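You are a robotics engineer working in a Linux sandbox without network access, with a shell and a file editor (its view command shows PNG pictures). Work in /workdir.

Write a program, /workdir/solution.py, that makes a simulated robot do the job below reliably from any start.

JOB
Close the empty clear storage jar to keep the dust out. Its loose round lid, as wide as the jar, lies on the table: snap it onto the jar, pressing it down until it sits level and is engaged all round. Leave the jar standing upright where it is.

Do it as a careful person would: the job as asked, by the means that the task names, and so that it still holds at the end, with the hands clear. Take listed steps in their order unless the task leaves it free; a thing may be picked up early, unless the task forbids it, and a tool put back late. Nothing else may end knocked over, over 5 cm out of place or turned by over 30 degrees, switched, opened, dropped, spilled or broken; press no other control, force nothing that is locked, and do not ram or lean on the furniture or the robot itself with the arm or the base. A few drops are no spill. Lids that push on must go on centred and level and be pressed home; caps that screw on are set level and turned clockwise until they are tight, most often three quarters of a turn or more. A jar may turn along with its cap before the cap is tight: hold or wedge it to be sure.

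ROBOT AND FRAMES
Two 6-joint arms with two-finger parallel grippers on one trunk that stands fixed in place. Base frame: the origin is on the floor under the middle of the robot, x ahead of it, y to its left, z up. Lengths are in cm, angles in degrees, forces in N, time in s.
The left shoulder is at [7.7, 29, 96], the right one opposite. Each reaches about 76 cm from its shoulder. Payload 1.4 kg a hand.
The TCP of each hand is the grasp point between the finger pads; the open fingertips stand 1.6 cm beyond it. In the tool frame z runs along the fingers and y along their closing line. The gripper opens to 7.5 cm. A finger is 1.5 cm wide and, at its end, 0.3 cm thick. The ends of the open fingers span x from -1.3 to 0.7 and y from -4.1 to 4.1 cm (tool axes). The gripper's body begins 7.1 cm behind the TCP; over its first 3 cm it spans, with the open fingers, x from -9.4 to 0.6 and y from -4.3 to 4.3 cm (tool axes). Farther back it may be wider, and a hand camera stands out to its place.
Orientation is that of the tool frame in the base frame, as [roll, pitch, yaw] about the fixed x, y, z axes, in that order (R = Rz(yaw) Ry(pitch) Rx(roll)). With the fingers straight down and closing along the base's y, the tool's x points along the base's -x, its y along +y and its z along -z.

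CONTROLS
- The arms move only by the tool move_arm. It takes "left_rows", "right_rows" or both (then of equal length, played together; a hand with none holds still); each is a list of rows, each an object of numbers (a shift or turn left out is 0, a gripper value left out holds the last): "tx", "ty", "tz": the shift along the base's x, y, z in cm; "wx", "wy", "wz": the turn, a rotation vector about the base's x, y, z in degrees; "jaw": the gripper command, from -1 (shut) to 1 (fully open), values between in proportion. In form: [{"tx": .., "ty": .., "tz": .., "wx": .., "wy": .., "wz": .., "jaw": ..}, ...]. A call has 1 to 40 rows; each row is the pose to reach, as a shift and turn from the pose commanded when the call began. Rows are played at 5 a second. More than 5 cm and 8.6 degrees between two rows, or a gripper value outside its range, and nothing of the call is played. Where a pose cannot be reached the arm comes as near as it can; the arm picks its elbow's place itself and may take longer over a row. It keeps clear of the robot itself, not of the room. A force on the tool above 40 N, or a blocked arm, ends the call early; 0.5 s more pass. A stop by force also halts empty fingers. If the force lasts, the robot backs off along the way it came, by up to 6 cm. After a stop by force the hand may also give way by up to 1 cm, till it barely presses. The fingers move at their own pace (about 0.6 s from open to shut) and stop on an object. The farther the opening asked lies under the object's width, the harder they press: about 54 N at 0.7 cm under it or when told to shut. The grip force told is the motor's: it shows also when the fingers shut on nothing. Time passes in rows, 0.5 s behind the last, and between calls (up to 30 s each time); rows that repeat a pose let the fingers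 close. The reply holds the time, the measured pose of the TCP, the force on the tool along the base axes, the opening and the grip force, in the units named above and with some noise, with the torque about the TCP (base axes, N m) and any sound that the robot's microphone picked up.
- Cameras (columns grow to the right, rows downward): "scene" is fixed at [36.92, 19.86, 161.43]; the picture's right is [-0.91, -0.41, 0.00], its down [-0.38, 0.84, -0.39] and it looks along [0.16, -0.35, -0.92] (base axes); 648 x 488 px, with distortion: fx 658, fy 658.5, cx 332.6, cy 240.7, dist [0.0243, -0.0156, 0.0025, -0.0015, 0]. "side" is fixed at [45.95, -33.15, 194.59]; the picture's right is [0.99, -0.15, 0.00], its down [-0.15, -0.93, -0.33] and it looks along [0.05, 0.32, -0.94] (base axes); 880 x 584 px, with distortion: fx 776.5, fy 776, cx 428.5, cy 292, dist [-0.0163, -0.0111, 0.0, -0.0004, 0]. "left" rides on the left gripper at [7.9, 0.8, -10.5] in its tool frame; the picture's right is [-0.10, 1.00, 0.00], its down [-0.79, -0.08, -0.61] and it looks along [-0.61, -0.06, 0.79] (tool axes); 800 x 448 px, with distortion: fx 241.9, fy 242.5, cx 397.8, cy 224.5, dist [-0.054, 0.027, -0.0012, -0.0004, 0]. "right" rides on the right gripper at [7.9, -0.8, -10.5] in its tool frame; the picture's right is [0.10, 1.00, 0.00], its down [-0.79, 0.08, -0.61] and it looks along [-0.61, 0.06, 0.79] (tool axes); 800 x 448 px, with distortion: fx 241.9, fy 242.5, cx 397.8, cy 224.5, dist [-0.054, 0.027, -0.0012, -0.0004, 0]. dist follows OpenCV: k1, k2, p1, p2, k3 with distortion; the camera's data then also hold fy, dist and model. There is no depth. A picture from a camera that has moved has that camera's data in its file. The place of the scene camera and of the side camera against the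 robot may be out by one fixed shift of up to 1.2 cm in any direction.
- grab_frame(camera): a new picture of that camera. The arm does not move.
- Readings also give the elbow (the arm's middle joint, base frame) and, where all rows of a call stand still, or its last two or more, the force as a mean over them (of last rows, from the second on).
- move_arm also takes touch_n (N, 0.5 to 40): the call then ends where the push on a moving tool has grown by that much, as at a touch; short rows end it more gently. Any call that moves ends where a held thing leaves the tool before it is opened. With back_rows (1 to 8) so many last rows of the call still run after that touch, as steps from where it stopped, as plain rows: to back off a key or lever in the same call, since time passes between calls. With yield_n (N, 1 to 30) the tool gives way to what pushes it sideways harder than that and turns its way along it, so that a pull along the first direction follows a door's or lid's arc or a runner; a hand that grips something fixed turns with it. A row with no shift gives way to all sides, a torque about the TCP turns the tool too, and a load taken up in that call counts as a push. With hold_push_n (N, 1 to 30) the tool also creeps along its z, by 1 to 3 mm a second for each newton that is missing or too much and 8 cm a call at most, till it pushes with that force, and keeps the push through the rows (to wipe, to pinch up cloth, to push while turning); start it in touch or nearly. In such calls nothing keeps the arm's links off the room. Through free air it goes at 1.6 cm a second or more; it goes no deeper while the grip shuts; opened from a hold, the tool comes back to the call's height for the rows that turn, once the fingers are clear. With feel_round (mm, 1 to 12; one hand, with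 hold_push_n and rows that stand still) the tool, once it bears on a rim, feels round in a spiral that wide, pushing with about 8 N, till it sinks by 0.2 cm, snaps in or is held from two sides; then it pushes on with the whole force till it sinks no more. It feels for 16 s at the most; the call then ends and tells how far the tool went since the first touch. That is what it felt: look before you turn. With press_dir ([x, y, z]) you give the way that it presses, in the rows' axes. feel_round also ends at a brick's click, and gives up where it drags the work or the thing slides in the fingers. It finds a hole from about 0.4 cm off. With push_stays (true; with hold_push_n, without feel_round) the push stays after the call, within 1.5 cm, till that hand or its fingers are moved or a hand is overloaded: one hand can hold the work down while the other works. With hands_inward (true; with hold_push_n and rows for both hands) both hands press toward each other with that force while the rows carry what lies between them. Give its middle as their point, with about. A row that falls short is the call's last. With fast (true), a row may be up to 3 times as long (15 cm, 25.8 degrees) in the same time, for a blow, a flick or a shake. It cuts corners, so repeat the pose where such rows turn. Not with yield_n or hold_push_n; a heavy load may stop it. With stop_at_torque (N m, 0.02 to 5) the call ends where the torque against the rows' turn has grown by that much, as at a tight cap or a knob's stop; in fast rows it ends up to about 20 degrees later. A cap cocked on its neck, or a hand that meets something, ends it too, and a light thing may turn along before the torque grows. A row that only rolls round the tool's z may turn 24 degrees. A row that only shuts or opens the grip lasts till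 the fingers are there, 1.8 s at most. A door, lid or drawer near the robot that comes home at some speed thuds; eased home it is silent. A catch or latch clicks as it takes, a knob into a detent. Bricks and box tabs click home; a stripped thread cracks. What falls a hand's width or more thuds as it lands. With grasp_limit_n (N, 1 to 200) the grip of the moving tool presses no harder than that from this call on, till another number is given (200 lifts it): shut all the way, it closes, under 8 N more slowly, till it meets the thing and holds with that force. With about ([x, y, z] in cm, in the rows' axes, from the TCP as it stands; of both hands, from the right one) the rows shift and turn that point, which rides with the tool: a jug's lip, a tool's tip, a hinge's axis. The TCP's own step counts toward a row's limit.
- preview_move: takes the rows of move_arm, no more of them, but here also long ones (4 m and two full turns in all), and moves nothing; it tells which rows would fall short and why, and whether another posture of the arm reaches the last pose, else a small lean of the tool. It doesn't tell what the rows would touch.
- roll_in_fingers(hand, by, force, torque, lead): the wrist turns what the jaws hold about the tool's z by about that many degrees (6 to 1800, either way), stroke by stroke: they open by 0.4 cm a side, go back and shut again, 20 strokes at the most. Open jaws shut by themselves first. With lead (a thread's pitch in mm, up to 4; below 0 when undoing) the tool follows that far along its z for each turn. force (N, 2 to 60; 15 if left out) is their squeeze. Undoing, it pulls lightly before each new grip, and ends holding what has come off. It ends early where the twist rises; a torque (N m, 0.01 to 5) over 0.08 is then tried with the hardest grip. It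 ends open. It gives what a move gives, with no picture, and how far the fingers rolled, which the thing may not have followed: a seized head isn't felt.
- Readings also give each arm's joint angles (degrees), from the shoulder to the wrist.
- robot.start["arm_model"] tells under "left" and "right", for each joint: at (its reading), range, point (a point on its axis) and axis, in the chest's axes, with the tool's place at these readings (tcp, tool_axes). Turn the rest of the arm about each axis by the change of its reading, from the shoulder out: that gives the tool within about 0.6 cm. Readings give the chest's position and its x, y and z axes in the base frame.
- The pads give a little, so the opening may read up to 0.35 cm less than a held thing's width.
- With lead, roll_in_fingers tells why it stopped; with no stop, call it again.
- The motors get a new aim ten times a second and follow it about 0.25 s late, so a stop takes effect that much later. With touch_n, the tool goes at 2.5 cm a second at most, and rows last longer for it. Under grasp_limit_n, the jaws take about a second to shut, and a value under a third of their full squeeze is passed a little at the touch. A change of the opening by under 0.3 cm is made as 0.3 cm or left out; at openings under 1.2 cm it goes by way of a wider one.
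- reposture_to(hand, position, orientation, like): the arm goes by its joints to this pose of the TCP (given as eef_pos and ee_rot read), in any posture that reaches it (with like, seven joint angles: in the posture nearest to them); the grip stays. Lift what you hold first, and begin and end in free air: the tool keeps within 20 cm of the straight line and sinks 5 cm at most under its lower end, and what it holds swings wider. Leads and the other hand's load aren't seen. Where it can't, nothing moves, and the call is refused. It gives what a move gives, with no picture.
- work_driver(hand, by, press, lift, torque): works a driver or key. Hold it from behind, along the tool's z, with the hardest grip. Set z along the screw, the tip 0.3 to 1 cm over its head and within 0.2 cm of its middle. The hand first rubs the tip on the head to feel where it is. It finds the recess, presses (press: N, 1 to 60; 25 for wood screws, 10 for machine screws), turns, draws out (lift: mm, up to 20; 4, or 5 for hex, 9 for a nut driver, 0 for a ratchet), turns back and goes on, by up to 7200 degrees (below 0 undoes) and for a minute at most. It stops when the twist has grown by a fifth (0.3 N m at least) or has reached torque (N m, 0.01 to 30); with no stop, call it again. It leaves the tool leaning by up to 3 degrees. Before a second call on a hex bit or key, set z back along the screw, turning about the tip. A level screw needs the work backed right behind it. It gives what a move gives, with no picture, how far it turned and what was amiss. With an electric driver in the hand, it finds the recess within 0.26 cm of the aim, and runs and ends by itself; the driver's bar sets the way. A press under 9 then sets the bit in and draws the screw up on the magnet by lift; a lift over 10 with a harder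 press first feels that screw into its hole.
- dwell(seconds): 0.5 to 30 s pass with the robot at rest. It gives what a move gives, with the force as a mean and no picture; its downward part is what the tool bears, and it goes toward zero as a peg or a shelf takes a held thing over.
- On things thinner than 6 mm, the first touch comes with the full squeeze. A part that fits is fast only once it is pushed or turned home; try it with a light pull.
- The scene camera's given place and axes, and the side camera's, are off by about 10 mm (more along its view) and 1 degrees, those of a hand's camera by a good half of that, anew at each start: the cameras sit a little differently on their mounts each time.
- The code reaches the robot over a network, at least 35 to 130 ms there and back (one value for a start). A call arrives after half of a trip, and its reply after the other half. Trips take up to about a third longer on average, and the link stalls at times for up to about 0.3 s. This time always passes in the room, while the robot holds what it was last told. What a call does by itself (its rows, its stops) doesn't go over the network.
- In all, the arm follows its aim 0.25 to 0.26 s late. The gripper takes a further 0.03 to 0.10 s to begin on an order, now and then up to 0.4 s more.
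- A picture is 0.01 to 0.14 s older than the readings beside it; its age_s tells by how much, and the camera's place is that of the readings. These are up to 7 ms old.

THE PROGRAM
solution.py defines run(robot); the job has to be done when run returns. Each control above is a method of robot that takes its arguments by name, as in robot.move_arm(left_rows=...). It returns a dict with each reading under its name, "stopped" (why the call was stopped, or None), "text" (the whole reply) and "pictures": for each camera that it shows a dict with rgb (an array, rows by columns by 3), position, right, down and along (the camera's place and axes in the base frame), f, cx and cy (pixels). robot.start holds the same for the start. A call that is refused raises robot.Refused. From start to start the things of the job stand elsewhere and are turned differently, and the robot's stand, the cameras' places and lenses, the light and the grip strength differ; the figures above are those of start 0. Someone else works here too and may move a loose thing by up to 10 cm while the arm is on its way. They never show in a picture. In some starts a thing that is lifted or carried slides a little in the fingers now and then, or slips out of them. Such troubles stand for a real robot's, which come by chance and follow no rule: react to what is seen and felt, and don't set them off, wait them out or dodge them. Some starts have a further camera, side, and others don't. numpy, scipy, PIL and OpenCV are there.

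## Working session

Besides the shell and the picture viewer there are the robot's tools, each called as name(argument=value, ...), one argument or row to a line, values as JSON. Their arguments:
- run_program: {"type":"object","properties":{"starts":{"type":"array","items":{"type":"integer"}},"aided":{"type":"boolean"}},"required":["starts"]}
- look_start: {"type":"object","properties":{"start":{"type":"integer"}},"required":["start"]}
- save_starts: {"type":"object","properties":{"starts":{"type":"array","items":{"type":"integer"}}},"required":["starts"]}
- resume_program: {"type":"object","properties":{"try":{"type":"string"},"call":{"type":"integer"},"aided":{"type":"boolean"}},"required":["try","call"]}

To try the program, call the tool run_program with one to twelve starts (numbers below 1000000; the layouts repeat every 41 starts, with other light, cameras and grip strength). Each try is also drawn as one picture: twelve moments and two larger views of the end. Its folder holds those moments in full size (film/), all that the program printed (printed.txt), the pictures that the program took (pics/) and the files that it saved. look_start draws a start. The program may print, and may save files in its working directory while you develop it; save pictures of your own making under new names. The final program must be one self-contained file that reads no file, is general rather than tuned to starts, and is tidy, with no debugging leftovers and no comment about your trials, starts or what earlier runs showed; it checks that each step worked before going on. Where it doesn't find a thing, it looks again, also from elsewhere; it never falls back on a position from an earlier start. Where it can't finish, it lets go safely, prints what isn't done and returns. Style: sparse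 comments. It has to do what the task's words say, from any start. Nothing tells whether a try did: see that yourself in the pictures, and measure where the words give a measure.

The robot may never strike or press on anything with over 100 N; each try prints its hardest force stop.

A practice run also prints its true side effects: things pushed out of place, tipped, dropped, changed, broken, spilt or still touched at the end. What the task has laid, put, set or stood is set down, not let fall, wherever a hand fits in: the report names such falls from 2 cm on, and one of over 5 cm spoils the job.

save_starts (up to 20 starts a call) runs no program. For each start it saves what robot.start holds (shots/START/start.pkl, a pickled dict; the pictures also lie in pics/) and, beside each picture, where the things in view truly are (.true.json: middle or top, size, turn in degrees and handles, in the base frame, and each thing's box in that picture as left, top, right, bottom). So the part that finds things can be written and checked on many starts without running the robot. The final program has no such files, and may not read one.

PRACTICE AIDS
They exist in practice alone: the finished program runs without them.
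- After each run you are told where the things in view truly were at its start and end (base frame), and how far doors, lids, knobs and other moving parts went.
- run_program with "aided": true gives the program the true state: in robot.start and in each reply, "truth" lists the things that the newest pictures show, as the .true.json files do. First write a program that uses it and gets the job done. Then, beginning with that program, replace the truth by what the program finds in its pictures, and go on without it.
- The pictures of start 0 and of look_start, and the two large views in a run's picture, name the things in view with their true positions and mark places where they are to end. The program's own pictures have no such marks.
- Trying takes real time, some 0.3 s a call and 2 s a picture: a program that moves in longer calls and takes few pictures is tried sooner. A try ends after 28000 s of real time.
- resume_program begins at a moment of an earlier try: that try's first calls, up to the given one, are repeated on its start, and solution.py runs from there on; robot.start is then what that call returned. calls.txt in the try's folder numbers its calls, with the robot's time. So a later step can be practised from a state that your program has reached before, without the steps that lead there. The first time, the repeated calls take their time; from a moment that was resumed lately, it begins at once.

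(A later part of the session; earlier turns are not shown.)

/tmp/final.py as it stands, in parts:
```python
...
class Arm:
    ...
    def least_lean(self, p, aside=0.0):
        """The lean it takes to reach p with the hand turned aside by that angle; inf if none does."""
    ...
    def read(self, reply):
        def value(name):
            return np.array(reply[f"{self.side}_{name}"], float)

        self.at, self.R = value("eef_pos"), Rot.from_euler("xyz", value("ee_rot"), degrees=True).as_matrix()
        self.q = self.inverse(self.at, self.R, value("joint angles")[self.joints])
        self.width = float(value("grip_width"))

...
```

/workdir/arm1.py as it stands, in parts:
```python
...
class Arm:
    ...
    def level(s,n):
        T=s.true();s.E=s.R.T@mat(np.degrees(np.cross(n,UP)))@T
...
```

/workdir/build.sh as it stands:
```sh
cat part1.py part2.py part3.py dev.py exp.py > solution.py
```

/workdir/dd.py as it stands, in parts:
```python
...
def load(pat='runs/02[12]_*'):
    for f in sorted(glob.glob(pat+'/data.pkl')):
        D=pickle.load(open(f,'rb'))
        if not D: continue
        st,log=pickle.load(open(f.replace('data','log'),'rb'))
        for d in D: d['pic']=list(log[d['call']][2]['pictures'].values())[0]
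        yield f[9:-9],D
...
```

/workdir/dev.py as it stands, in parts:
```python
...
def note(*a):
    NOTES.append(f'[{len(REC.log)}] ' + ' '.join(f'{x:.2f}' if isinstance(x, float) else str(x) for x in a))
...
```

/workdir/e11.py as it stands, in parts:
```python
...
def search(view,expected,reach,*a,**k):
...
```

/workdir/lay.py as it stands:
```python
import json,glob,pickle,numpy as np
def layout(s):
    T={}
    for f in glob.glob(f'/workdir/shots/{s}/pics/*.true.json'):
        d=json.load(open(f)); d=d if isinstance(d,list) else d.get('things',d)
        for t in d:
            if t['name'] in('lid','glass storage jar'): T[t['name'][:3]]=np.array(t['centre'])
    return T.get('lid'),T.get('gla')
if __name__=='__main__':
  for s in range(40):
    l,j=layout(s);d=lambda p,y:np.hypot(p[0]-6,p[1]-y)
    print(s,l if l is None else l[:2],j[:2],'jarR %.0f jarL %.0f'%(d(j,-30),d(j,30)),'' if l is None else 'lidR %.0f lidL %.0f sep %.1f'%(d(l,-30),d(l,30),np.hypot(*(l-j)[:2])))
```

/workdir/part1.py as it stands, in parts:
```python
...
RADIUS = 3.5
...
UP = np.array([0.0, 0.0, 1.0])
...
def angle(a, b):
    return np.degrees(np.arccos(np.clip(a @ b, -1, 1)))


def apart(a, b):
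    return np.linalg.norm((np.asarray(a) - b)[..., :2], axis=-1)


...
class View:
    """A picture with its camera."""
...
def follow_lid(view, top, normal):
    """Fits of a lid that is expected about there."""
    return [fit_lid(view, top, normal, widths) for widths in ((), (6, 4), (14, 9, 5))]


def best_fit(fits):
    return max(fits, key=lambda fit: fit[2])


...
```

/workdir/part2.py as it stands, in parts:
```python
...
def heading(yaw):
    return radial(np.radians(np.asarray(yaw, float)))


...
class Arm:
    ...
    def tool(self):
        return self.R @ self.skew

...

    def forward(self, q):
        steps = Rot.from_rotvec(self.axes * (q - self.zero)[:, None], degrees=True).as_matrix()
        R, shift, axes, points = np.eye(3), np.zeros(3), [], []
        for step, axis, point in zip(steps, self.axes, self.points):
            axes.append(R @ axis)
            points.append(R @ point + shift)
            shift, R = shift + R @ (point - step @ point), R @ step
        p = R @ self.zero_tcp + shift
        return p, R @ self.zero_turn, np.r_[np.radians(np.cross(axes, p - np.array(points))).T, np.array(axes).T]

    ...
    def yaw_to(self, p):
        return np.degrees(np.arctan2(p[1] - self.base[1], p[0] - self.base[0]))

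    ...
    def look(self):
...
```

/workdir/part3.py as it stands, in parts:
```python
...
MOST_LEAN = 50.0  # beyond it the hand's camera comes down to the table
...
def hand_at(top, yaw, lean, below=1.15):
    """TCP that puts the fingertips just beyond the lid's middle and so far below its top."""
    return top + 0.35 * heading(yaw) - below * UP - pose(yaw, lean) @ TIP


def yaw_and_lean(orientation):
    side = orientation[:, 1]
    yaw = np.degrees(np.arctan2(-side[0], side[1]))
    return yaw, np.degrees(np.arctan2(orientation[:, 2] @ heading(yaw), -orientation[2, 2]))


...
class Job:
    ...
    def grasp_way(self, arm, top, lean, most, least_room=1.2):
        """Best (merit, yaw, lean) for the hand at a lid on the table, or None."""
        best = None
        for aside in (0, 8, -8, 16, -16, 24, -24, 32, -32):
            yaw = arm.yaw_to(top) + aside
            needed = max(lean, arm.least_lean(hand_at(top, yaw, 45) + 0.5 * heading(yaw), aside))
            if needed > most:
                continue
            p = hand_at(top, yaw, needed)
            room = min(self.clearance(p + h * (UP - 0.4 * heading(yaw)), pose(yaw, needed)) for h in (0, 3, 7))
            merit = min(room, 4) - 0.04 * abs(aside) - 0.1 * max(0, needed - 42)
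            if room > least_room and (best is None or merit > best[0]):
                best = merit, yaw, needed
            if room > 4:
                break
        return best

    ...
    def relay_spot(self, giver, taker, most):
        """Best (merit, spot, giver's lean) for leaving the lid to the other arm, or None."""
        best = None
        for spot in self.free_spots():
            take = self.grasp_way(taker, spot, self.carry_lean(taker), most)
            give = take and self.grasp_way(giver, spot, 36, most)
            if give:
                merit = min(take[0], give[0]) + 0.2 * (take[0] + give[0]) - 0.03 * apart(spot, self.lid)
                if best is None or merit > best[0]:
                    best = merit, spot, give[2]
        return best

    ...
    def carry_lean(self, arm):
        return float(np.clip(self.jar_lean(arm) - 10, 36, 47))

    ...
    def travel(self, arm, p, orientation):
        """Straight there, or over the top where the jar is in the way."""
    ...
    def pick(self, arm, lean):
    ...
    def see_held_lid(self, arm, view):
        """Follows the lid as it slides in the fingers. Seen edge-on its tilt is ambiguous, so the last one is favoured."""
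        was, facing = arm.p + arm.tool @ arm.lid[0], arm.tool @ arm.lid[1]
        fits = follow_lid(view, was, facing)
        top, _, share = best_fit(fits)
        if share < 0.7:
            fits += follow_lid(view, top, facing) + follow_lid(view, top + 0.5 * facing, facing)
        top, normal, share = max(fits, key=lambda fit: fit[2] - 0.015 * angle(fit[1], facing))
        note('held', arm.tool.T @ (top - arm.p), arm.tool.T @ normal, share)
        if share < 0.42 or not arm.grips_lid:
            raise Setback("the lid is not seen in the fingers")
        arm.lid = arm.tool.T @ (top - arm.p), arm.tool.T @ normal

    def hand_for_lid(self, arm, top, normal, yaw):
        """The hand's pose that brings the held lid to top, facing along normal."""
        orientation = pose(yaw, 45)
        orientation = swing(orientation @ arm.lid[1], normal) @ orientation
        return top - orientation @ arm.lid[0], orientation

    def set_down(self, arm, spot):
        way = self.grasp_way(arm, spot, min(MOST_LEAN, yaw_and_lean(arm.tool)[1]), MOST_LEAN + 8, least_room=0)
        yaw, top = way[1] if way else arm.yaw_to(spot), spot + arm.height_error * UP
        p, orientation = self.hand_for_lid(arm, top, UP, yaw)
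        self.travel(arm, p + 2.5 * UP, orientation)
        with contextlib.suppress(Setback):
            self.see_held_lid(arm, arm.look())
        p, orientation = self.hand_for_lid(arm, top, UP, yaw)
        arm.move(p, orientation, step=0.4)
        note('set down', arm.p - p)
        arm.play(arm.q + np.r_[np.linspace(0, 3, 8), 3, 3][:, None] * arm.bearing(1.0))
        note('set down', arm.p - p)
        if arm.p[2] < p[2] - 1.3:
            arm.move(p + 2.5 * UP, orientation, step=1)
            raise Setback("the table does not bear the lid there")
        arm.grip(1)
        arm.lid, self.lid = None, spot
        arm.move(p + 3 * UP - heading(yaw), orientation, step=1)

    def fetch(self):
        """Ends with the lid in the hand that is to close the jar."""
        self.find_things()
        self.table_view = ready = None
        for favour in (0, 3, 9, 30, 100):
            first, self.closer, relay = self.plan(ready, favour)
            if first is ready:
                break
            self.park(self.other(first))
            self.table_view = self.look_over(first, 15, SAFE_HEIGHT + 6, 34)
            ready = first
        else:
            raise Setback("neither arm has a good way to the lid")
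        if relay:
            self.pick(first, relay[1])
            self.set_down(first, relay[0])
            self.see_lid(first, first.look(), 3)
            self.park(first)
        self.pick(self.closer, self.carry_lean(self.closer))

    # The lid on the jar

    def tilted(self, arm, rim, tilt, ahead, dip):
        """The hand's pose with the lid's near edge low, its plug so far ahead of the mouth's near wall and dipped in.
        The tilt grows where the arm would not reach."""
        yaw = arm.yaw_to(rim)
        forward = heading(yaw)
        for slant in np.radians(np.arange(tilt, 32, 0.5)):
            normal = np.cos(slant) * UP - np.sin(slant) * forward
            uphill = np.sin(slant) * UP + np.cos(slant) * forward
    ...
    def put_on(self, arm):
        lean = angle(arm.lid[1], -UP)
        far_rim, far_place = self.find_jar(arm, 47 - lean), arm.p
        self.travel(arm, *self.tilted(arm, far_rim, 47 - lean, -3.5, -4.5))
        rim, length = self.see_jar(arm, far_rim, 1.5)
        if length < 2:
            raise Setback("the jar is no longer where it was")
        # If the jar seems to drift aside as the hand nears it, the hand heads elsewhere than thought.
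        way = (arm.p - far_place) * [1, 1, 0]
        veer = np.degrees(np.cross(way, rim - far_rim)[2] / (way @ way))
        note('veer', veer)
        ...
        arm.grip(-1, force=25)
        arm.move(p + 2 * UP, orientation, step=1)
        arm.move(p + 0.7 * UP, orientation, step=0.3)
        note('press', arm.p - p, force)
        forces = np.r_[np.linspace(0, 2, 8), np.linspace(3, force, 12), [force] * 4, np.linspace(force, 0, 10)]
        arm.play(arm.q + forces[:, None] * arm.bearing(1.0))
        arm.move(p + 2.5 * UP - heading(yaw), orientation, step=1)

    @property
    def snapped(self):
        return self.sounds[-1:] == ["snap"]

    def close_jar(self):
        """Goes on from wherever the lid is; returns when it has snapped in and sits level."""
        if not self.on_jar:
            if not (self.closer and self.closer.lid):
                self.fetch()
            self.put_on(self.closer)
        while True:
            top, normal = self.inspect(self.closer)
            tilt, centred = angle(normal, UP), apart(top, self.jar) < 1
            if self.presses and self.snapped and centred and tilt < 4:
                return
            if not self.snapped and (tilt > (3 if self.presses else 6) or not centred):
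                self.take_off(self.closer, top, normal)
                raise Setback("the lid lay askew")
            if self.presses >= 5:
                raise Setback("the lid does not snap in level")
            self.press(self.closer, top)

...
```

```bash
cd /workdir; ls runs | tail -30; for d in runs/035_*; do echo $d; grep -E "routes|at grasp|set down|SETBACK" $d/notes.txt | cut -c1-190 | head -9; done
```

```text
033_start3027
033_start3028
033_start3029
033_start3030
033_start3031
033_start3032
033_start3034
033_start3035
033_start3036
033_start3037
034_start3037
034_start4003
034_start4008
034_start4012
034_start4013
034_start4015
034_start4023
034_start4024
034_start4030
034_start4031
034_start4043
034_start4044
035_start4003
035_start4044
035_start4946
035_start4987
035_start5028
035_start5069
035_start5110
035_start5151
runs/035_start4003
[2] routes [(18.0, 'right', 'right', None)]
[6] routes [(19.5, 'right', 'right', None), (4.8, 'right', 'left', (array([64.04, -4.  , 75.78]), np.float64(37.5)))]
[16] at grasp [ 0.08 -0.13  0.04] lean 50.00 skew [-1.78  2.57  1.05]
[22] set down [-0.05 -0.09  0.02]
[23] set down [-0.21 -0.11 -0.17]
[39] at grasp [-0.11  0.06 -0.3 ] lean 56.00 skew [-0.44  0.82  0.45]
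[69] at grasp [-0.01  0.12 -0.05] lean 48.15 skew [0.58 0.83 1.4 ]
[72] SETBACK the lid lay askew
[80] SETBACK the left arm was stopped (stopped in row 12 (left hand): the held thing left the tool; the commanded pose is now the measured one)
runs/035_start4044
[2] routes [(19.0, 'right', 'right', None), (5.7, 'right', 'left', (array([64.21, -4.  , 75.78]), np.float64(37.5)))]
[6] routes [(24.0, 'right', 'right', None), (7.2, 'right', 'left', (array([64.95, -4.  , 75.78]), np.float64(39.5)))]
[16] at grasp [-0.07 -0.06  0.14] lean 50.50 skew [-1.51  2.1   0.97]
[22] set down [ 0.07 -0.09  0.08]
[23] set down [-0.04 -0.08 -0.05]
[38] at grasp [0.02 0.04 0.08] lean 58.50 skew [-0.58 -0.62  0.97]
runs/035_start4946
[2] routes [(18.5, 'right', 'right', None)]
[6] routes [(18.5, 'right', 'right', None), (5.6, 'right', 'left', (array([64.43, -4.  , 75.78]), np.float64(38.5)))]
[18] at grasp [0.14 0.16 0.38] lean 50.00 skew [-1.53  1.41  0.92]
[24] set down [ 0.   -0.07  0.1 ]
[25] set down [-0.22 -0.13 -0.17]
[40] at grasp [-0.09  0.1  -0.11] lean 54.50 skew [-0.59 -0.41  0.45]
runs/035_start4987
[2] routes [(19.5, 'right', 'right', None), (5.3, 'right', 'left', (array([64.59, -4.  , 75.78]), np.float64(38.5)))]
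[6] routes [(21.0, 'right', 'right', None), (5.6, 'right', 'left', (array([64.63, -4.  , 75.78]), np.float64(38.5)))]
[15] at grasp [-0.05  0.02  0.12] lean 50.00 skew [-1.71  1.01  1.17]
[21] set down [-0.02  0.01  0.07]
[22] set down [-0.07  0.03 -0.1 ]
[36] at grasp [ 0.01 -0.12  0.03] lean 59.50 skew [-0.57  2.24  0.83]
[77] at grasp [-0.13  0.04 -0.12] lean 46.60 skew [0.46 2.24 1.76]
[80] SETBACK the lid lay askew
runs/035_start5028
[2] routes [(24.0, 'right', 'right', None), (10.3, 'right', 'left', (array([65.32, -2.  , 75.78]), np.float64(42.5)))]
[6] routes [(24.0, 'right', 'right', None), (8.0, 'right', 'left', (array([65.14, -4.  , 75.78]), np.float64(40.0)))]
[15] at grasp [-0.09  0.01  0.09] lean 49.50 skew [-1.59  1.83  1.11]
[21] set down [ 0.01 -0.07  0.07]
[22] set down [-0.07 -0.07 -0.09]
[37] at grasp [-0.06 -0.05 -0.09] lean 58.50 skew [-0.65 -0.84  0.44]
runs/035_start5069
[2] routes [(26.5, 'right', 'right', None)]
[6] routes [(21.5, 'right', 'right', None), (7.6, 'right', 'left', (array([65.09, -4.  , 75.78]), np.float64(40.0)))]
[17] at grasp [0.04 0.07 0.21] lean 50.50 skew [-1.5   0.88  0.84]
[23] set down [ 0.07 -0.12  0.09]
[24] set down [-0.06 -0.26 -0.14]
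[39] at grasp [-0.05 -0.07 -0.02] lean 57.00 skew [-0.52  0.97  0.96]
runs/035_start5110
[2] routes [(25.3, 'right', 'right', None)]
[6] routes [(23.0, 'right', 'right', None), (4.0, 'right', 'left', (array([64.45, -4.  , 75.78]), np.float64(38.5)))]
[17] at grasp [-0.14 -0.13 -0.43] lean 50.00 skew [-1.38  2.52  1.  ]
[23] set down [0.06 0.02 0.17]
[24] set down [-0.19 -0.12 -0.15]
[38] at grasp [-0.09 -0.03 -0.13] lean 57.00 skew [-0.76  0.85  0.76]
[61] SETBACK the lid has not gone into the mouth
runs/035_start5151
[2] routes [(20.5, 'right', 'right', None), (7.0, 'right', 'left', (array([64.67, -4.  , 75.78]), np.float64(39.0)))]
[6] routes [(24.0, 'right', 'right', None), (7.3, 'right', 'left', (array([64.97, -4.  , 75.78]), np.float64(39.5)))]
[15] at grasp [0.06 0.07 0.1 ] lean 51.00 skew [-1.85  1.19  1.04]
[21] set down [-0.05 -0.1   0.11]
[22] set down [-0.17 -0.16 -0.03]
[36] at grasp [-0.05 -0.01  0.01] lean 57.50 skew [-0.72  0.92  0.95]
```

```bash
cd /workdir; cat e23.py e24.py e22.py replay.py t13.py
```

```text
# collects held-lid looks (with truth) by replay: picture, camera in tool frame, prior, result, truth
import sys,pickle,types,glob,io,contextlib,importlib,re,numpy as np
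from scipy.spatial.transform import Rotation as Rot
import solution as S
out=[]
for d in sorted(sum((glob.glob(f'runs/{p}*') for p in sys.argv[2:]),[])):
    st,log=pickle.load(open(f'{d}/log.pkl','rb'));L=open(d+'/notes.txt').read().split('\n')
    cal={};prior=None;chain=0
    for l in L:
        m=re.match(r'\[(\d+)\] calibrate (\w+)',l)
        if m:
            arm=S.Arm(types.SimpleNamespace(start=st),m[2],[]);S.note=lambda *a:None
            arm.calibrate(S.View(log[int(m[1])-1][2]['pictures'][m[2]]));cal[m[2]]=arm.mount
        m=re.match(r'\[(\d+)\] at grasp .* lean (\S+)',l)
        if m: lean=float(m[2]);chain+=1;k=0
        m=re.match(r'\[(\d+)\] held \[([^\]]*)\] \[([^\]]*)\] (\S+)',l)
        if m:
            n,kw,r=log[int(m[1])-1];side=kw['camera']
            t={x['name'][:3]:x for x in r.get('truth',[])}
            out.append(dict(run=d[5:],call=int(m[1]),side=side,mount=cal[side],pic=r['pictures'][side],lean=lean,chain=chain,k=k,
                top=np.array(m[2].split(),float),normal=S.unit(np.array(m[3].split(),float)),share=float(m[4]),truth=t));k+=1
pickle.dump(out,open(sys.argv[1],'wb'));print(len(out))
import sys,pickle,cv2,numpy as np,solution as S
D=pickle.load(open(sys.argv[1],'rb'));ims=[]
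for key in sys.argv[2:]:
    run,call=key.split(':');e=next(e for e in D if e['run'].endswith(run) and e['call']==int(call))
    v=S.View(e['pic']);v.pos,v.axes=e['mount'];B=S.basis(e['normal'])
    pts=S.lid_outline((v.pos-e['top'])@B)[0];uv=v.project(e['top']+pts@B.T)
    x,y=(v.project(np.array([0,0,1.]))-[90,45]).astype(int)
    c=cv2.resize(e['pic']['rgb'][y:y+90,x:x+180,::-1].copy(),None,fx=3.5,fy=3.5,interpolation=cv2.INTER_CUBIC)
    c=np.clip(c*1.5,0,255).astype(np.uint8)
    for p in uv[::2]: cv2.circle(c,tuple(((p-[x,y]+.5)*3.5).astype(int)),1,(255,255,0),-1)
    c=c[::-1,::-1].copy();cv2.putText(c,key,(5,20),0,0.7,(0,255,255),2);ims.append(c)
while len(ims)%2: ims.append(0*ims[0])
cv2.imwrite('m.png',np.vstack([np.hstack(ims[i:i+2]) for i in range(0,len(ims),2)]))
import sys,glob,re,numpy as np
rows=[]
for d in sorted(sum((glob.glob(f'runs/{p}*') for p in sys.argv[1:]),[])):
    L=open(d+'/notes.txt').read().split('\n')
    i=next((k for k,l in enumerate(L) if '] find_jar' in l),None)
    if i is None: continue
    g=[l for l in L[:i] if 'at grasp' in l];lean=float(re.search(r'lean (\S+)',g[-1])[1])
    j=next((k for k,l in enumerate(L) if k>i and ('inspect' in l or 'SETBACK' in l)),len(L))
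    sh=[float(l.split()[-1]) for l in L[i-1:j] if '] held' in l]
    sc=[float(re.search(r'\] (\S+) \[',l[8:])[1]) for l in L[i:j] if '] find_jar' in l]
    br=[l.split()[3] for l in L if 'before release' in l]
    side=[l.split()[2] for l in L[:i] if 'see_lid' in l][-1]
    rows.append((lean,f"{lean:.0f} L{int(d.split('start')[1])%41} {'relay' if len(g)>1 else side[0]} sh{min(sh):.2f} sc{sc[0]:.2f} {br[:1]}"))
rows.sort();print(len(rows));print(' | '.join(r[1] for r in rows[-42:]));print(' | '.join(r[1] for r in rows[:-42:4]))
# replay.py run [upto]: runs solution.py on the logged replies and prints its notes
import sys,pickle,types
import solution as S
run=sys.argv[1];st,log=pickle.load(open(f'runs/{run}/log.pkl','rb'))
S.REC=S.Rec(types.SimpleNamespace(),run,int(sys.argv[2]) if len(sys.argv)>2 else len(log))
try: S.main(S.REC)
except Exception as e: S.note('END',repr(e))
print('\n'.join(n[:190] for n in S.NOTES))
import pickle,time,types,sys,numpy as np,collections
import solution as S
from lay import layout
from multiprocessing import Pool
np.set_printoptions(precision=1,suppress=True,linewidth=200)
LID={2:(64,-10),}
def one(s):
    out=[];S.note=lambda *a: None;t=time.time()
    r=types.SimpleNamespace(start=pickle.load(open(f'shots/{s}/start.pkl','rb')))
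    J=S.Job(r);l,j=layout(s)
    if l is None:
        J.survey([S.View(r.start['pictures'][n]) for n in J.fixed]);l=np.round((J.lid-[4,0,0])/5)*5+[4,0,0]
    rng=np.random.default_rng(s);c=collections.Counter()
    for k in range(20):
        ready=None;errs={a:rng.normal(0,1.6,3)*[1,1,0] for a in J.arms}
        for a in J.arms: a.skew=S.turn(rng.normal(0,[1.5,2.5,1.5]))
        e=rng.normal(0,2,3)*[1,1,0];n=0
        try:
            for favour in (0,3,9,30,100):
                J.lid=np.r_[l[:2],S.LID_TOP]+e;J.jar=np.r_[j[:2],S.TABLE]+e+rng.normal(0,0.8,3)*[1,1,0]
                first,closer,relay=J.plan(ready,favour)
                if first is ready: break
                ready=first;e=errs[first];n+=1
            else: raise S.Setback('osc')
            c[first.side[0]+closer.side[0]+(str(n) if n>1 else '')]+=1
        except S.Setback as x: c['FAIL '+str(x)[:6]]+=1
    return f"{s} {l[:2]} {j[:2]} {dict(c)} {time.time()-t:.0f}s"
with Pool(2) as P: print('\n'.join(P.map(one,[12,13,20,25,26,27,28,31,38])))
```

```bash
cd /workdir; cat > e25.py <<'E'
import sys,glob,re,numpy as np
rows=[]
for d in sorted(sum((glob.glob(f'runs/{p}*') for p in sys.argv[1:]),[])):
    L=open(d+'/notes.txt').read().split('\n')
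    r=[l for l in L if '] routes' in l and '[]' not in l]
    if not r: continue
    c=re.findall(r"\(([\d.]+), '(\w)\w+', '(\w)\w+'",r[-1])
    g=[float(re.search(r'lean (\S+)',l)[1]) for l in L if 'at grasp' in l]
    rows.append((min(float(x[0]) for x in c),f"L{int(d.split('start')[1])%41} {[x[0]+x[1]+x[2] for x in c]} {g} sb{sum('SETBACK' in l for l in L)}"))
rows.sort();print(len(rows));print('\n'.join(r[1] for r in rows[-26:]))
E
python3 e25.py 029 030 034 028 027 026
cat > t16.py <<'E'
import pickle,types,numpy as np,solution as S
S.note=lambda *a:None
J=S.Job(types.SimpleNamespace(start=pickle.load(open('shots/26/start.pkl','rb'))))
a=J.arms[1]
for d in range(58,73):
    top=np.r_[a.base[:2]+[d,0],S.LID_TOP]
    print(d,a.least_lean(S.hand_at(top,0,45)+[.5,0,0]),a.least_lean(np.r_[top[:2],S.RIM+2]),end=' | ')
print(a.base)
E
python3 t16.py
```

```text
58 23.5 28.0 | 59 26.0 30.5 | 60 28.5 32.5 | 61 31.0 35.0 | 62 33.5 37.0 | 63 36.0 39.5 | 64 38.5 42.0 | 65 41.0 44.5 | 66 43.5 47.0 | 67 46.5 49.5 | 68 49.5 52.0 | 69 52.5 54.5 | 70 56.0 57.5 | 71 60.0 60.5 | 72 64.0 63.5 | [ 5.98 30.   91.89]Traceback (most recent call last):
  File "/workdir/e25.py", line 9, in <module>
    rows.append((min(float(x[0]) for x in c),f"L{int(d.split('start')[1])%41} {[x[0]+x[1]+x[2] for x in c]} {g} sb{sum('SETBACK' in l for l in L)}"))
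                 ~~~^^^^^^^^^^^^^^^^^^^^^^^^
ValueError: min() iterable argument is empty
```

```bash
cd /workdir; sed -i 's/    g=\[float/    if not c: continue\n    g=[float/' e25.py; python3 e25.py 029 030 034; grep -E "routes|see_lid|jar from|survey|at grasp" runs/035_start4987/notes.txt | cut -c1-200 | head -24
```

```text
36
L13 ['4.0rl'] [45.0, 46.5] sb0
L20 ['26.0rr', '4.0rl'] [46.0, 50.0] sb0
L21 ['23.0rr', '4.0rl'] [36.0, 38.0] sb0
L27 ['4.0rl'] [43.0, 48.0] sb0
L28 ['4.0rl'] [46.0, 45.5] sb0
L34 ['14.9ll', '4.0rl'] [36.0, 47.0] sb0
L35 ['24.5rr', '4.0rl'] [36.0, 41.5] sb0
L35 ['32.0rr', '4.0rl'] [36.0, 39.0] sb0
L37 ['23.0rr', '4.0rl'] [36.0, 41.5] sb0
L4 ['4.5rr', '20.3ll', '4.0rl'] [36.0, 43.0] sb0
L6 ['8.5rr', '4.0rl'] [36.0, 44.5] sb0
L17 ['5.5rr'] [44.5] sb0
L36 ['6.0ll'] [48.5] sb0
L12 ['6.5rl'] [46.0, 40.0] sb0
L26 ['24.5rr', '6.5rl'] [51.0, 58.0] sb1
L26 ['25.0rr', '8.4rl'] [54.5, 53.0] sb0
L25 ['8.5rl'] [44.5, 42.5] sb0
L25 ['10.0rl'] [45.0, 44.5] sb0
L39 ['19.5rr', '13.0rl'] [36.0, 49.5] sb0
L36 ['16.3ll', '15.0rl'] [49.0] sb0
L26 ['26.5rr', '15.9ll'] [50.0, 56.5, 55.0] sb4
L23 ['26.0rr', '16.5rl'] [36.0, 50.5] sb0
L38 ['20.0rl'] [43.5, 47.5] sb0
L31 ['23.5rr', '38.6rl'] [47.0] sb0
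L33 ['25.0rl'] [36.0, 47.0] sb0
L38 ['25.5rl'] [43.0, 49.5] sb0
[2] survey [68.59 -4.79 75.78] [67.8  8.  74. ]
[2] routes [(19.5, 'right', 'right', None), (5.3, 'right', 'left', (array([64.59, -4.  , 75.78]), np.float64(38.5)))]
[6] see_lid right [70.6  -5.13 75.31] [-0.05  0.02  1.  ] 0.82
[6] jar from lid [68.1   8.1  72.48] 0.71 [67.8  8.  74. ] [68.6, 7.6, 79.7] [69.0, -5.0, 74.9]
[6] routes [(21.0, 'right', 'right', None), (5.6, 'right', 'left', (array([64.63, -4.  , 75.78]), np.float64(38.5)))]
[8] see_lid right [68.66 -4.79 74.38] [ 0. -0.  1.] 0.80
[8] jar from lid [68.2   8.2  72.67] 0.66 [68.1  8.1 74. ] [68.6, 7.6, 79.7] [69.0, -5.0, 74.9]
[10] see_lid right [68.78 -4.6  75.35] [0.02 0.   1.  ] 0.93
[12] see_lid right [69.19 -4.42 75.73] [-0.02 -0.    1.  ] 0.87
[14] see_lid right [68.85 -4.47 75.51] [0.01 0.01 1.  ] 0.85
[15] at grasp [-0.05  0.02  0.12] lean 50.00 skew [-1.71  1.01  1.17]
[25] see_lid right [64.68 -3.99 75.68] [ 0. -0.  1.] 0.88
[29] see_lid left [65.15 -4.48 74.65] [ 0.01 -0.    1.  ] 0.87
[29] jar from lid [68.2   7.8  73.12] 0.60 [68.2  8.2 74. ] [68.6, 7.6, 79.7] [64.5, -4.6, 74.9]
[31] see_lid left [65.6  -4.79 75.64] [-0.    0.01  1.  ] 0.92
[33] see_lid left [65.51 -4.72 75.61] [-0.02  0.    1.  ] 0.84
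[35] see_lid left [65.01 -4.7  75.2 ] [-0.02  0.01  1.  ] 0.79
[36] at grasp [ 0.01 -0.12  0.03] lean 59.50 skew [-0.57  2.24  0.83]
[77] at grasp [-0.13  0.04 -0.12] lean 46.60 skew [0.46 2.24 1.76]
```

```bash
cd /workdir; cat > e26.py <<'E'
import sys,pickle,numpy as np,solution as S,itertools
np.set_printoptions(precision=2,suppress=True,linewidth=200)
D=pickle.load(open('held26.pkl','rb'))
for key,g in itertools.groupby(D,lambda e:(e['run'],e['chain'])):
    g=list(g)
    if g[0]['lean']<52: continue
    print(key,g[0]['lean'])
    print('   '+' | '.join(f"{e['top'][0]:.1f} {e['top'][1]:.1f} {e['top'][2]:.1f} p{np.degrees(np.arctan2(e['normal'][0],-e['normal'][2])):.0f} r{np.degrees(e['normal'][1]):.0f} s{e['share']*100:.0f}" for e in g))
E
python3 e26.py
```

```text
('029_start1010', 1) 54.5
   -0.1 0.4 0.5 p-55 r-0 s83 | -0.1 0.4 0.6 p-55 r-1 s89
('029_start1010', 2) 53.0
   0.4 0.2 -0.1 p-50 r0 s69 | -0.1 -0.1 0.5 p-51 r0 s71 | 0.1 -0.0 0.3 p-51 r-0 s71 | 0.2 -0.0 0.1 p-51 r1 s68 | 0.3 -0.1 0.2 p-49 r-0 s70
('034_start4003', 2) 56.5
   -0.1 -0.0 0.8 p-61 r-1 s58 | -0.1 -0.0 0.9 p-62 r1 s53 | -0.1 -0.1 0.8 p-60 r-0 s60 | -0.0 -0.0 0.7 p-59 r-1 s60 | -0.1 -0.0 1.2 p-60 r-1 s56 | -0.1 -0.0 1.1 p-61 r1 s59 | -0.1 -0.0 1.2 p-61 r1 s59 | -0.1 0.0 1.2 p-60 r1 s50 | 0.1 -0.0 1.2 p-63 r-0 s50 | -0.1 -0.0 1.2 p-60 r1 s55 | 0.0 -0.0 1.2 p-62 r1 s59 | -0.1 -0.1 1.2 p-60 r1 s60 | -0.1 -0.0 1.3 p-61 r-0 s53 | 0.1 0.0 1.1 p-63 r1 s61
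('034_start4003', 3) 55.0
   0.9 0.4 -0.7 p-57 r1 s48 | -0.2 -0.0 0.5 p-58 r1 s72 | -0.2 0.0 0.4 p-55 r0 s60 | -0.2 -0.0 0.5 p-56 r0 s55 | -0.4 -0.0 0.3 p-48 r0 s73 | -0.3 -0.1 0.3 p-48 r0 s62 | -0.4 -0.0 0.3 p-47 r-0 s62 | -0.3 0.0 0.2 p-47 r-1 s57 | -0.4 -0.0 0.4 p-47 r-0 s54 | -0.4 -0.0 0.4 p-47 r0 s57
('035_start4003', 2) 56.0
   -0.5 -0.0 0.5 p-59 r1 s51 | -0.3 0.0 0.7 p-59 r-0 s71 | -0.2 -0.0 0.7 p-59 r-0 s64 | 0.2 -0.0 0.9 p-61 r0 s64 | 0.1 -0.0 0.9 p-60 r0 s53 | 0.2 -0.0 1.0 p-63 r1 s53 | 0.0 -0.0 0.9 p-59 r-0 s60
('035_start4044', 2) 58.5
   -0.2 -0.1 0.2 p-50 r1 s60 | -0.1 -0.1 0.5 p-51 r0 s71 | -0.1 -0.0 0.4 p-52 r1 s67 | -0.1 -0.1 0.5 p-52 r0 s65 | -0.0 -0.0 0.4 p-52 r0 s67 | -0.1 -0.0 0.5 p-52 r-0 s67
('035_start4946', 2) 54.5
   0.1 -0.2 0.1 p-56 r-1 s67 | -0.2 0.0 0.5 p-55 r-0 s77 | -0.2 -0.0 0.6 p-56 r-0 s81 | -0.3 -0.0 0.6 p-55 r-0 s67 | -0.2 -0.0 0.6 p-56 r0 s69 | -0.2 -0.0 0.6 p-56 r0 s68
('035_start4987', 2) 59.5
   1.2 0.7 -1.0 p-63 r1 s62 | 1.2 0.7 -0.9 p-64 r1 s54 | 1.2 0.7 -0.9 p-64 r1 s62 | 1.0 0.7 -0.9 p-61 r1 s51 | 1.0 0.7 -0.7 p-63 r1 s63 | 1.0 0.7 -0.8 p-61 r1 s61 | 0.9 0.6 -0.7 p-62 r1 s55 | 1.0 0.7 -0.8 p-63 r1 s56 | 1.1 0.7 -0.9 p-63 r1 s51 | 1.2 0.7 -0.8 p-64 r1 s60
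('035_start5028', 2) 58.5
   -0.7 0.0 0.7 p-57 r1 s50 | -0.3 0.1 0.4 p-59 r1 s63 | -0.5 -0.0 0.6 p-59 r-0 s71 | -0.2 -0.0 0.3 p-59 r-0 s66 | -0.2 0.0 0.2 p-58 r0 s76 | -0.3 -0.0 0.3 p-57 r-0 s69 | -0.3 -0.0 0.2 p-50 r1 s74 | -0.3 -0.0 0.2 p-50 r1 s71
('035_start5069', 2) 57.0
   -0.1 -0.1 0.5 p-61 r-1 s57 | -0.2 -0.0 0.5 p-60 r-1 s72 | -0.1 -0.0 0.5 p-60 r-1 s76 | -0.1 -0.0 0.4 p-59 r0 s65 | -0.2 -0.0 0.4 p-59 r-1 s57 | -0.1 -0.0 0.4 p-59 r-0 s62 | -0.1 -0.0 0.4 p-60 r-0 s55 | -0.1 -0.0 0.4 p-60 r-0 s63 | -0.2 -0.0 0.5 p-59 r0 s62 | -0.1 -0.0 0.4 p-59 r-0 s69
('035_start5110', 2) 57.0
   -0.6 -0.1 0.8 p-56 r-1 s51 | -0.3 -0.0 0.9 p-61 r0 s60 | -0.4 -0.0 0.9 p-59 r-1 s64 | -0.1 -0.0 0.8 p-61 r1 s68 | -0.2 -0.0 0.7 p-59 r1 s69 | -0.2 -0.0 0.7 p-59 r1 s66 | -0.2 -0.0 0.7 p-60 r0 s69 | -0.3 -0.0 0.6 p-59 r0 s68 | -0.2 -0.0 0.7 p-60 r0 s71 | -0.4 -0.0 0.5 p-49 r1 s69 | -0.4 -0.1 0.5 p-49 r2 s51 | -0.5 -0.1 0.5 p-49 r-0 s55 | -0.4 -0.1 0.3 p-49 r0 s53 | -0.3 -0.1 0.2 p-49 r-0 s61 | -0.3 -0.0 0.3 p-47 r0 s54 | -0.3 -0.1 0.4 p-47 r1 s60
('035_start5151', 2) 57.5
   -0.2 -0.0 0.6 p-62 r-1 s62 | -0.1 -0.0 0.5 p-62 r-1 s81 | -0.2 -0.0 0.4 p-60 r0 s75 | 0.3 -0.0 0.5 p-59 r1 s63 | 0.2 -0.0 0.5 p-58 r0 s57 | 0.2 -0.0 0.5 p-58 r0 s55
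```

```bash
cd /workdir; for L in 23 31 33 36 38 39 20 26; do echo -n "L$L: "; for d in runs/0[23]*_start*; do s=${d##*start}; if [ $((s%41)) = $L ] && [ -f $d/notes.txt ]; then echo -n "${d#runs/}(sb$(grep -c SETBACK $d/notes.txt),p$(grep -c '] press' $d/notes.txt)) "; fi; done; echo; done; grep -E "check|inspect|   T|before|HEARD|centring" runs/034_start4008/notes.txt runs/034_start4015/notes.txt | cut -c6-170 | head -40
```

```text
L23: 022_start23(sb0,p0) 029_start1007(sb0,p1) 032_start3016(sb9,p0) 
L31: 022_start31(sb0,p0) 023_start31(sb0,p1) 032_start3024(sb0,p1) 034_start4008(sb0,p1) 
L33: 021_start33(sb0,p0) 023_start33(sb0,p1) 024_start33(sb0,p1) 028_start74(sb0,p1) 030_start2001(sb0,p1) 033_start3026(sb1,p1) 
L36: 023_start36(sb0,p1) 030_start2004(sb0,p1) 033_start3029(sb1,p1) 034_start4013(sb0,p1) 
L38: 022_start38(sb0,p0) 024_start38(sb0,p1) 030_start2006(sb0,p1) 033_start3031(sb0,p1) 034_start4015(sb0,p1) 
L39: 023_start39(sb4,p1) 024_start39(sb0,p1) 028_start80(sb0,p1) 030_start2007(sb0,p1) 033_start3032(sb1,p1) 
L20: 026_start61(sb0,p1) 029_start1004(sb0,p1) 032_start3013(sb3,p2) 
L26: 022_start26(sb0,p0) 024_start26(sb0,p1) 029_start1010(sb0,p1) 032_start3019(sb9,p0) 034_start4003(sb4,p1) 034_start4044(sb1,p1) 035_start4003(sb9,p0) 035_start4044(sb0,p1) 035_start4946(sb0,p1) 035_start4987(sb1,p1) 035_start5028(sb0,p1) 035_start5069(sb0,p1) 035_start5110(sb1,p1) 035_start5151(sb0,p1) 
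034_start4008/notes.txt:[42] before release 0.04 3.90
034_start4008/notes.txt:[46] inspect [ 0.11 -0.02  0.11] [-0.48 -0.25] 0.91
034_start4008/notes.txt:[46] centring [-0.23 -0.14 -1.1 ] 6.60
034_start4008/notes.txt:[50] HEARD snap
034_start4008/notes.txt:[53] inspect [0.14 0.02 0.05] [-0.4  -0.16] 0.86
034_start4008/notes.txt:[53] centring [-0.09 -0.05 -1.1 ] 7.10
034_start4015/notes.txt:[58] before release 0.14 4.50
034_start4015/notes.txt:[62] inspect [-0.01 -0.04  0.03] [-1.14 -0.23] 0.93
034_start4015/notes.txt:[62] centring [ 0.03  0.03 -1.1 ] 8.10
034_start4015/notes.txt:[66] HEARD snap
034_start4015/notes.txt:[69] inspect [ 0.07 -0.   -0.18] [-1.07 -0.08] 0.89
034_start4015/notes.txt:[69] centring [-0.1   0.04 -1.1 ] 7.40
```

```bash
cd /workdir; sed -n '/before release/,$p' runs/035_start4003/notes.txt | cut -c1-170 | head -40; sed -n 68,84p runs/035_start4003/calls.txt | cut -c1-200; cat runs/035_start4003/printed.txt | tail -12 | cut -c1-300
```

```text
[62] before release 0.18 2.40
[66] inspect [ 0.12 -0.38  0.1 ] [ 12.5  -16.19] 0.68
[66]    T  lid-rim [-0.3   0.3   0.65] tilt 23 jar [68.6, 7.6, 79.7] 0
[66] centring [-0.23  0.08 -1.1 ] 9.50
[68] take off [-0.    0.06  0.06] 0.69 lean 47.50
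[69] at grasp [-0.01  0.12 -0.05] lean 48.15 skew [0.58 0.83 1.4 ]
[70] width 6.85
[72] held [ 0.23 -0.01  0.78] [-0.95 -0.07 -0.3 ] 0.47
[72] SETBACK the lid lay askew
[79] held [ 0.53 -0.    0.77] [-0.97 -0.07 -0.22] 0.48
[79] find_jar [67.51  7.73 73.06] 0.48 [68.53  7.34 84.56] 8.20
[80] HEARD thud, thud
[80] STOPPED stopped in row 12 (left hand): the held thing left the tool; the commanded pose is now the measured one
[80] SETBACK the left arm was stopped (stopped in row 12 (left hand): the held thing left the tool; the commanded pose is now the measured one)
[89]    lid [66.    5.   75.78] 0.00
[89]    jar [68.5  6.2 74. ] 0.75
[89]    lid [66.    5.   75.78] 0.00
[89]    jar [68.3  5.2 74. ] 0.70
[89] survey None [68.4  5.7 74. ]
[91]    lid [66.    5.   75.78] 0.00
[91]    jar [68.5  6.2 74. ] 0.74
[91]    lid [66.    5.   75.78] 0.00
[91]    jar [68.4  5.3 74. ] 0.68
[91] survey None [68.45  5.75 74.  ]
[95]    lid [66.    5.   75.78] 0.00
[95]    jar [68.5  6.2 74. ] 0.74
[95]    lid [66.    5.   75.78] 0.00
[95]    jar [68.4  5.3 74. ] 0.68
[95]    lid [66.    5.   75.78] 0.00
[95]    jar [66.3  6.4 74. ] 0.50
[95] survey None [67.73  5.97 74.  ]
[99]    lid [66.    5.   75.78] 0.00
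[99]    jar [68.5  6.2 74. ] 0.74
[99]    lid [66.    5.   75.78] 0.00
[99]    jar [68.4  5.3 74. ] 0.68
[99]    lid [66.    5.   75.78] 0.00
[99]    jar [66.3  6.4 74. ] 0.50
[99]    lid [88.18 -1.73 74.56] 0.71
[99]    jar [66.3  7.5 74. ] 0.72
[99] survey [86.13 -1.21 75.78] [67.37  6.35 74.  ]
68 154.3 s grab_frame
69 157.1 s move_arm
70 159.0 s move_arm
71 161.0 s move_arm
72 161.0 s grab_frame
73 162.7 s move_arm
74 164.0 s move_arm
75 165.4 s move_arm
76 166.4 s move_arm
77 170.3 s move_arm
78 176.1 s move_arm
79 176.2 s grab_frame
80 181.1 s move_arm
81 182.1 s move_arm
82 183.5 s move_arm
83 184.8 s move_arm
84 185.8 s move_arm
Setback: the lid lay askew.
Setback: the left arm was stopped (stopped in row 12 (left hand): the held thing left the tool; the commanded pose is now the measured one).
Setback: the lid is not seen lying flat where it was.
Setback: the lid is not seen lying flat where it was.
Setback: the lid is not seen lying flat where it was.
Setback: the lid is not seen lying flat where it was.
Setback: the lid is not seen lying flat where it was.
Setback: the lid is not seen lying flat where it was.
Setback: the lid is not seen lying flat where it was.
Not done: the jar is not closed, as the lid is not seen lying flat where it was.
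[80] STOPPED stopped in row 12 (left hand): the held thing left the tool; the commanded pose is now the measured one
```

```bash
cd /workdir; cp part3.py part3_v5.py; cp part2.py part2_v3.py; python3 - <<'E'
s=open('part3.py').read()
def rep(a,b):
    global s
    assert s.count(a)==1,(s.count(a),a)
    s=s.replace(a,b)
rep("""            merit = min(room, 4) - 0.04 * abs(aside) - 0.1 * max(0, needed - 42)
""","""            merit = min(room, 4) - 0.04 * abs(aside) - 0.1 * max(0, needed - 42) - 0.3 * max(0, needed - MOST_LEAN)
""")
rep("""                merit = min(take[0], give[0]) + 0.2 * (take[0] + give[0]) - 0.03 * apart(spot, self.lid)
""","""                merit = min(take[0], give[0]) + 0.2 * (take[0] + give[0]) - 0.03 * apart(spot, self.lid)
                merit -= 7 * max(0, take[2] - 47)
""")
rep("""        was, facing = arm.p + arm.tool @ arm.lid[0], arm.tool @ arm.lid[1]
        fits = follow_lid(view, was, facing)
        top, _, share = best_fit(fits)
        if share < 0.7:
            fits += follow_lid(view, top, facing) + follow_lid(view, top + 0.5 * facing, facing)
        top, normal, share = max(fits, key=lambda fit: fit[2] - 0.015 * angle(fit[1], facing))
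""","""        was, facing = arm.p + arm.tool @ (arm.lid[0] * [1, 0, 1]), arm.tool @ arm.lid[1]

        def merit(fit):
            off_middle = abs((fit[0] - arm.p) @ arm.tool[:, 1])
            return fit[2] - 0.015 * angle(fit[1], facing) - 0.8 * max(0, off_middle - 0.1)

        fits = follow_lid(view, was, facing)
        best = max(fits, key=merit)
        if merit(best) < 0.7:
            fits += follow_lid(view, best[0], facing) + follow_lid(view, best[0] + 0.5 * facing, facing)
        top, normal, share = max(fits, key=merit)
""")
rep("""    def set_down(self, arm, spot):
        way = self.grasp_way(arm, spot, min(MOST_LEAN, yaw_and_lean(arm.tool)[1]), MOST_LEAN + 8, least_room=0)
        yaw, top = way[1] if way else arm.yaw_to(spot), spot + arm.height_error * UP
        p, orientation = self.hand_for_lid(arm, top, UP, yaw)
        self.travel(arm, p + 2.5 * UP, orientation)
        with contextlib.suppress(Setback):
            self.see_held_lid(arm, arm.look())
        p, orientation = self.hand_for_lid(arm, top, UP, yaw)
""","""    def hand_to_set_down(self, arm, spot, yaw):
        \"\"\"With the lid level, or with its far edge first where the hand would have to lean too much.\"\"\"
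        droop = np.radians(max(0, arm.hold_lean - MOST_LEAN - 7))
        top = spot + (arm.height_error + RADIUS * np.sin(droop)) * UP
        return self.hand_for_lid(arm, top, np.cos(droop) * UP + np.sin(droop) * heading(yaw), yaw)

    def set_down(self, arm, spot):
        way = self.grasp_way(arm, spot, min(MOST_LEAN, arm.hold_lean), MOST_LEAN + 8, least_room=0)
        yaw = way[1] if way else arm.yaw_to(spot)
        p, orientation = self.hand_to_set_down(arm, spot, yaw)
        self.travel(arm, p + 2.5 * UP, orientation)
        with contextlib.suppress(Setback):
            self.see_held_lid(arm, arm.look())
        p, orientation = self.hand_to_set_down(arm, spot, yaw)
""")
rep("""        self.pick(self.closer, self.carry_lean(self.closer))

""","""        self.pick(self.closer, self.carry_lean(self.closer))

    def better_hold(self, arm):
        \"\"\"Held too slantwise, the lid shows the camera only its underside; it is taken anew from a handier place.\"\"\"
        relay = arm.hold_lean > MOST_LEAN + 3 and self.relay_spot(arm, arm, MOST_LEAN - 1)
        note('hold', arm.hold_lean, relay)
        if relay:
            self.set_down(arm, relay[1])
            self.pick(arm, self.carry_lean(arm))

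""")
rep("""        lean = angle(arm.lid[1], -UP)
""","""        lean = arm.hold_lean
""")
rep("""                self.fetch()
            self.put_on(self.closer)
""","""                self.fetch()
            self.better_hold(self.closer)
            self.put_on(self.closer)
""")
open('part3.py','w').write(s)
s=open('part2.py').read()
rep("""    def forward(self, q):
""","""    @property
    def hold_lean(self):
        \"\"\"The hand's lean when the held lid is level.\"\"\"
        return angle(self.lid[1], -UP)

    def forward(self, q):
""")
open('part2.py','w').write(s)
E
sh build.sh
cat > e27.py <<'E'
import sys,pickle,numpy as np,solution as S,itertools,types
S.note=lambda *a:None
D=pickle.load(open('held26.pkl','rb'))
for key,g in itertools.groupby(D,lambda e:(e['run'],e['chain'])):
    g=list(g);L=np.radians(g[0]['lean'])
    if g[0]['lean']<52: continue
    n=np.array([-np.sin(L),0,-np.cos(L)]);f=np.array([-np.cos(L),0,np.sin(L)])
    arm=types.SimpleNamespace(p=np.zeros(3),tool=np.eye(3),grips_lid=True,lid=(S.TIP+1.15*n-0.35*f,n));out=[]
    for e in g:
        v=S.View(e['pic']);v.pos,v.axes=e['mount'];sh=[]
        S.note=lambda *a: sh.append(a[-1])
        try: S.Job.see_held_lid(None,arm,v)
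        except S.Setback: out.append('FAIL');continue
        t,m=arm.lid;out.append(f"{t[0]:.1f} {t[1]:.1f} {t[2]:.1f} p{np.degrees(np.arctan2(m[0],-m[2])):.0f} s{sh[0]*100:.0f}")
    print(key,g[0]['lean'],'  '+' | '.join(out[:7]))
E
python3 e27.py; python3 t13.py
```

```text
('029_start1010', 1) 54.5   0.7 -0.0 -0.4 p-55 s83 | 0.7 -0.0 -0.4 p-56 s85
('029_start1010', 2) 53.0   0.1 -0.0 0.3 p-51 s74 | 0.1 -0.0 0.2 p-51 s71 | 0.1 -0.0 0.3 p-51 s71 | 0.2 -0.0 0.1 p-51 s65 | 0.3 -0.0 0.2 p-50 s71
('034_start4003', 2) 56.5   -0.1 -0.0 0.8 p-61 s57 | -0.0 0.0 0.8 p-62 s57 | -0.1 -0.0 0.8 p-60 s63 | -0.0 -0.0 0.7 p-59 s57 | -0.1 -0.0 1.2 p-60 s56 | -0.1 -0.0 1.1 p-60 s58 | -0.1 -0.0 1.2 p-61 s60
('034_start4003', 3) 55.0   -0.1 -0.0 0.4 p-57 s55 | -0.2 -0.0 0.5 p-58 s72 | -0.3 0.0 0.4 p-55 s65 | -0.2 0.0 0.4 p-56 s56 | -0.2 -0.0 0.5 p-56 s62 | -0.2 -0.1 0.4 p-56 s59 | -0.2 -0.0 0.5 p-57 s66
('035_start4003', 2) 56.0   -0.5 -0.0 0.5 p-59 s51 | -0.3 0.0 0.7 p-59 s72 | -0.2 -0.0 0.6 p-59 s70 | 0.2 -0.0 0.9 p-61 s62 | 0.1 -0.0 0.9 p-60 s55 | 0.2 -0.0 1.0 p-63 s54 | 0.0 -0.0 0.9 p-59 s63
('035_start4044', 2) 58.5   -0.3 -0.1 0.2 p-50 s60 | -0.1 -0.1 0.5 p-51 s71 | -0.1 -0.0 0.4 p-52 s67 | -0.1 -0.0 0.5 p-52 s66 | -0.0 -0.0 0.4 p-53 s67 | -0.1 -0.0 0.5 p-53 s66
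('035_start4946', 2) 54.5   -0.2 -0.0 0.4 p-54 s60 | -0.2 0.0 0.5 p-55 s78 | -0.2 0.0 0.5 p-56 s83 | -0.3 -0.0 0.6 p-55 s65 | -0.2 -0.0 0.6 p-56 s72 | -0.2 -0.0 0.5 p-56 s67
('035_start4987', 2) 59.5   -0.0 -0.1 0.8 p-64 s66 | -0.1 -0.1 0.8 p-64 s70 | -0.1 -0.1 0.8 p-64 s68 | -0.1 -0.1 0.8 p-63 s57 | -0.2 -0.1 0.8 p-63 s57 | -0.2 -0.1 0.8 p-63 s59 | -0.2 -0.1 0.8 p-62 s60
('035_start5028', 2) 58.5   -0.5 -0.0 0.5 p-58 s47 | -0.3 0.1 0.4 p-60 s64 | -0.5 -0.0 0.5 p-59 s69 | -0.2 -0.0 0.3 p-59 s64 | -0.2 0.0 0.2 p-58 s76 | -0.3 -0.0 0.3 p-57 s69 | -0.4 -0.0 0.2 p-50 s77
('035_start5069', 2) 57.0   -0.1 -0.1 0.4 p-60 s57 | -0.2 -0.0 0.5 p-60 s75 | -0.1 -0.0 0.4 p-60 s75 | -0.1 -0.0 0.4 p-59 s61 | -0.2 -0.0 0.4 p-59 s58 | -0.1 -0.0 0.4 p-59 s64 | -0.1 -0.0 0.4 p-60 s57
('035_start5110', 2) 57.0   -0.3 0.0 0.6 p-60 s48 | -0.3 -0.0 0.9 p-61 s58 | -0.4 -0.0 0.9 p-59 s64 | -0.1 -0.0 0.7 p-61 s69 | -0.2 -0.0 0.7 p-59 s69 | -0.2 -0.0 0.7 p-58 s65 | -0.2 -0.0 0.7 p-60 s67
('035_start5151', 2) 57.5   -0.2 -0.0 0.6 p-62 s63 | -0.1 -0.0 0.5 p-62 s79 | -0.2 -0.0 0.4 p-60 s74 | 0.4 0.0 0.4 p-59 s61 | 0.2 -0.0 0.5 p-58 s61 | 0.2 -0.0 0.5 p-58 s58
12 [ 69. -10.] [73.8 20.4] {'rl': 20} 36s
13 [ 69. -10.] [69.  19.5] {'rl': 20} 38s
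20 [ 69. -10.] [66.8 10.9] {'rl': 9, 'rr': 11} 34s
25 [ 69. -10.] [73.1 20.4] {'rl': 20} 39s
26 [69. -5.] [68.6  7.6] {'rr': 10, 'rl': 8, 'rr2': 2} 43s
27 [ 69. -10.] [69.1 16. ] {'rl': 20} 36s
28 [ 69. -10.] [69.3 24.6] {'rl': 20} 37s
31 [ 69. -15.] [73.1 -3.5] {'rr': 18, 'rl': 1, 'FAIL no arm': 1} 30s
38 [ 69. -10.] [76.6 12.4] {'rl': 19, 'FAIL no arm': 1} 38s
```

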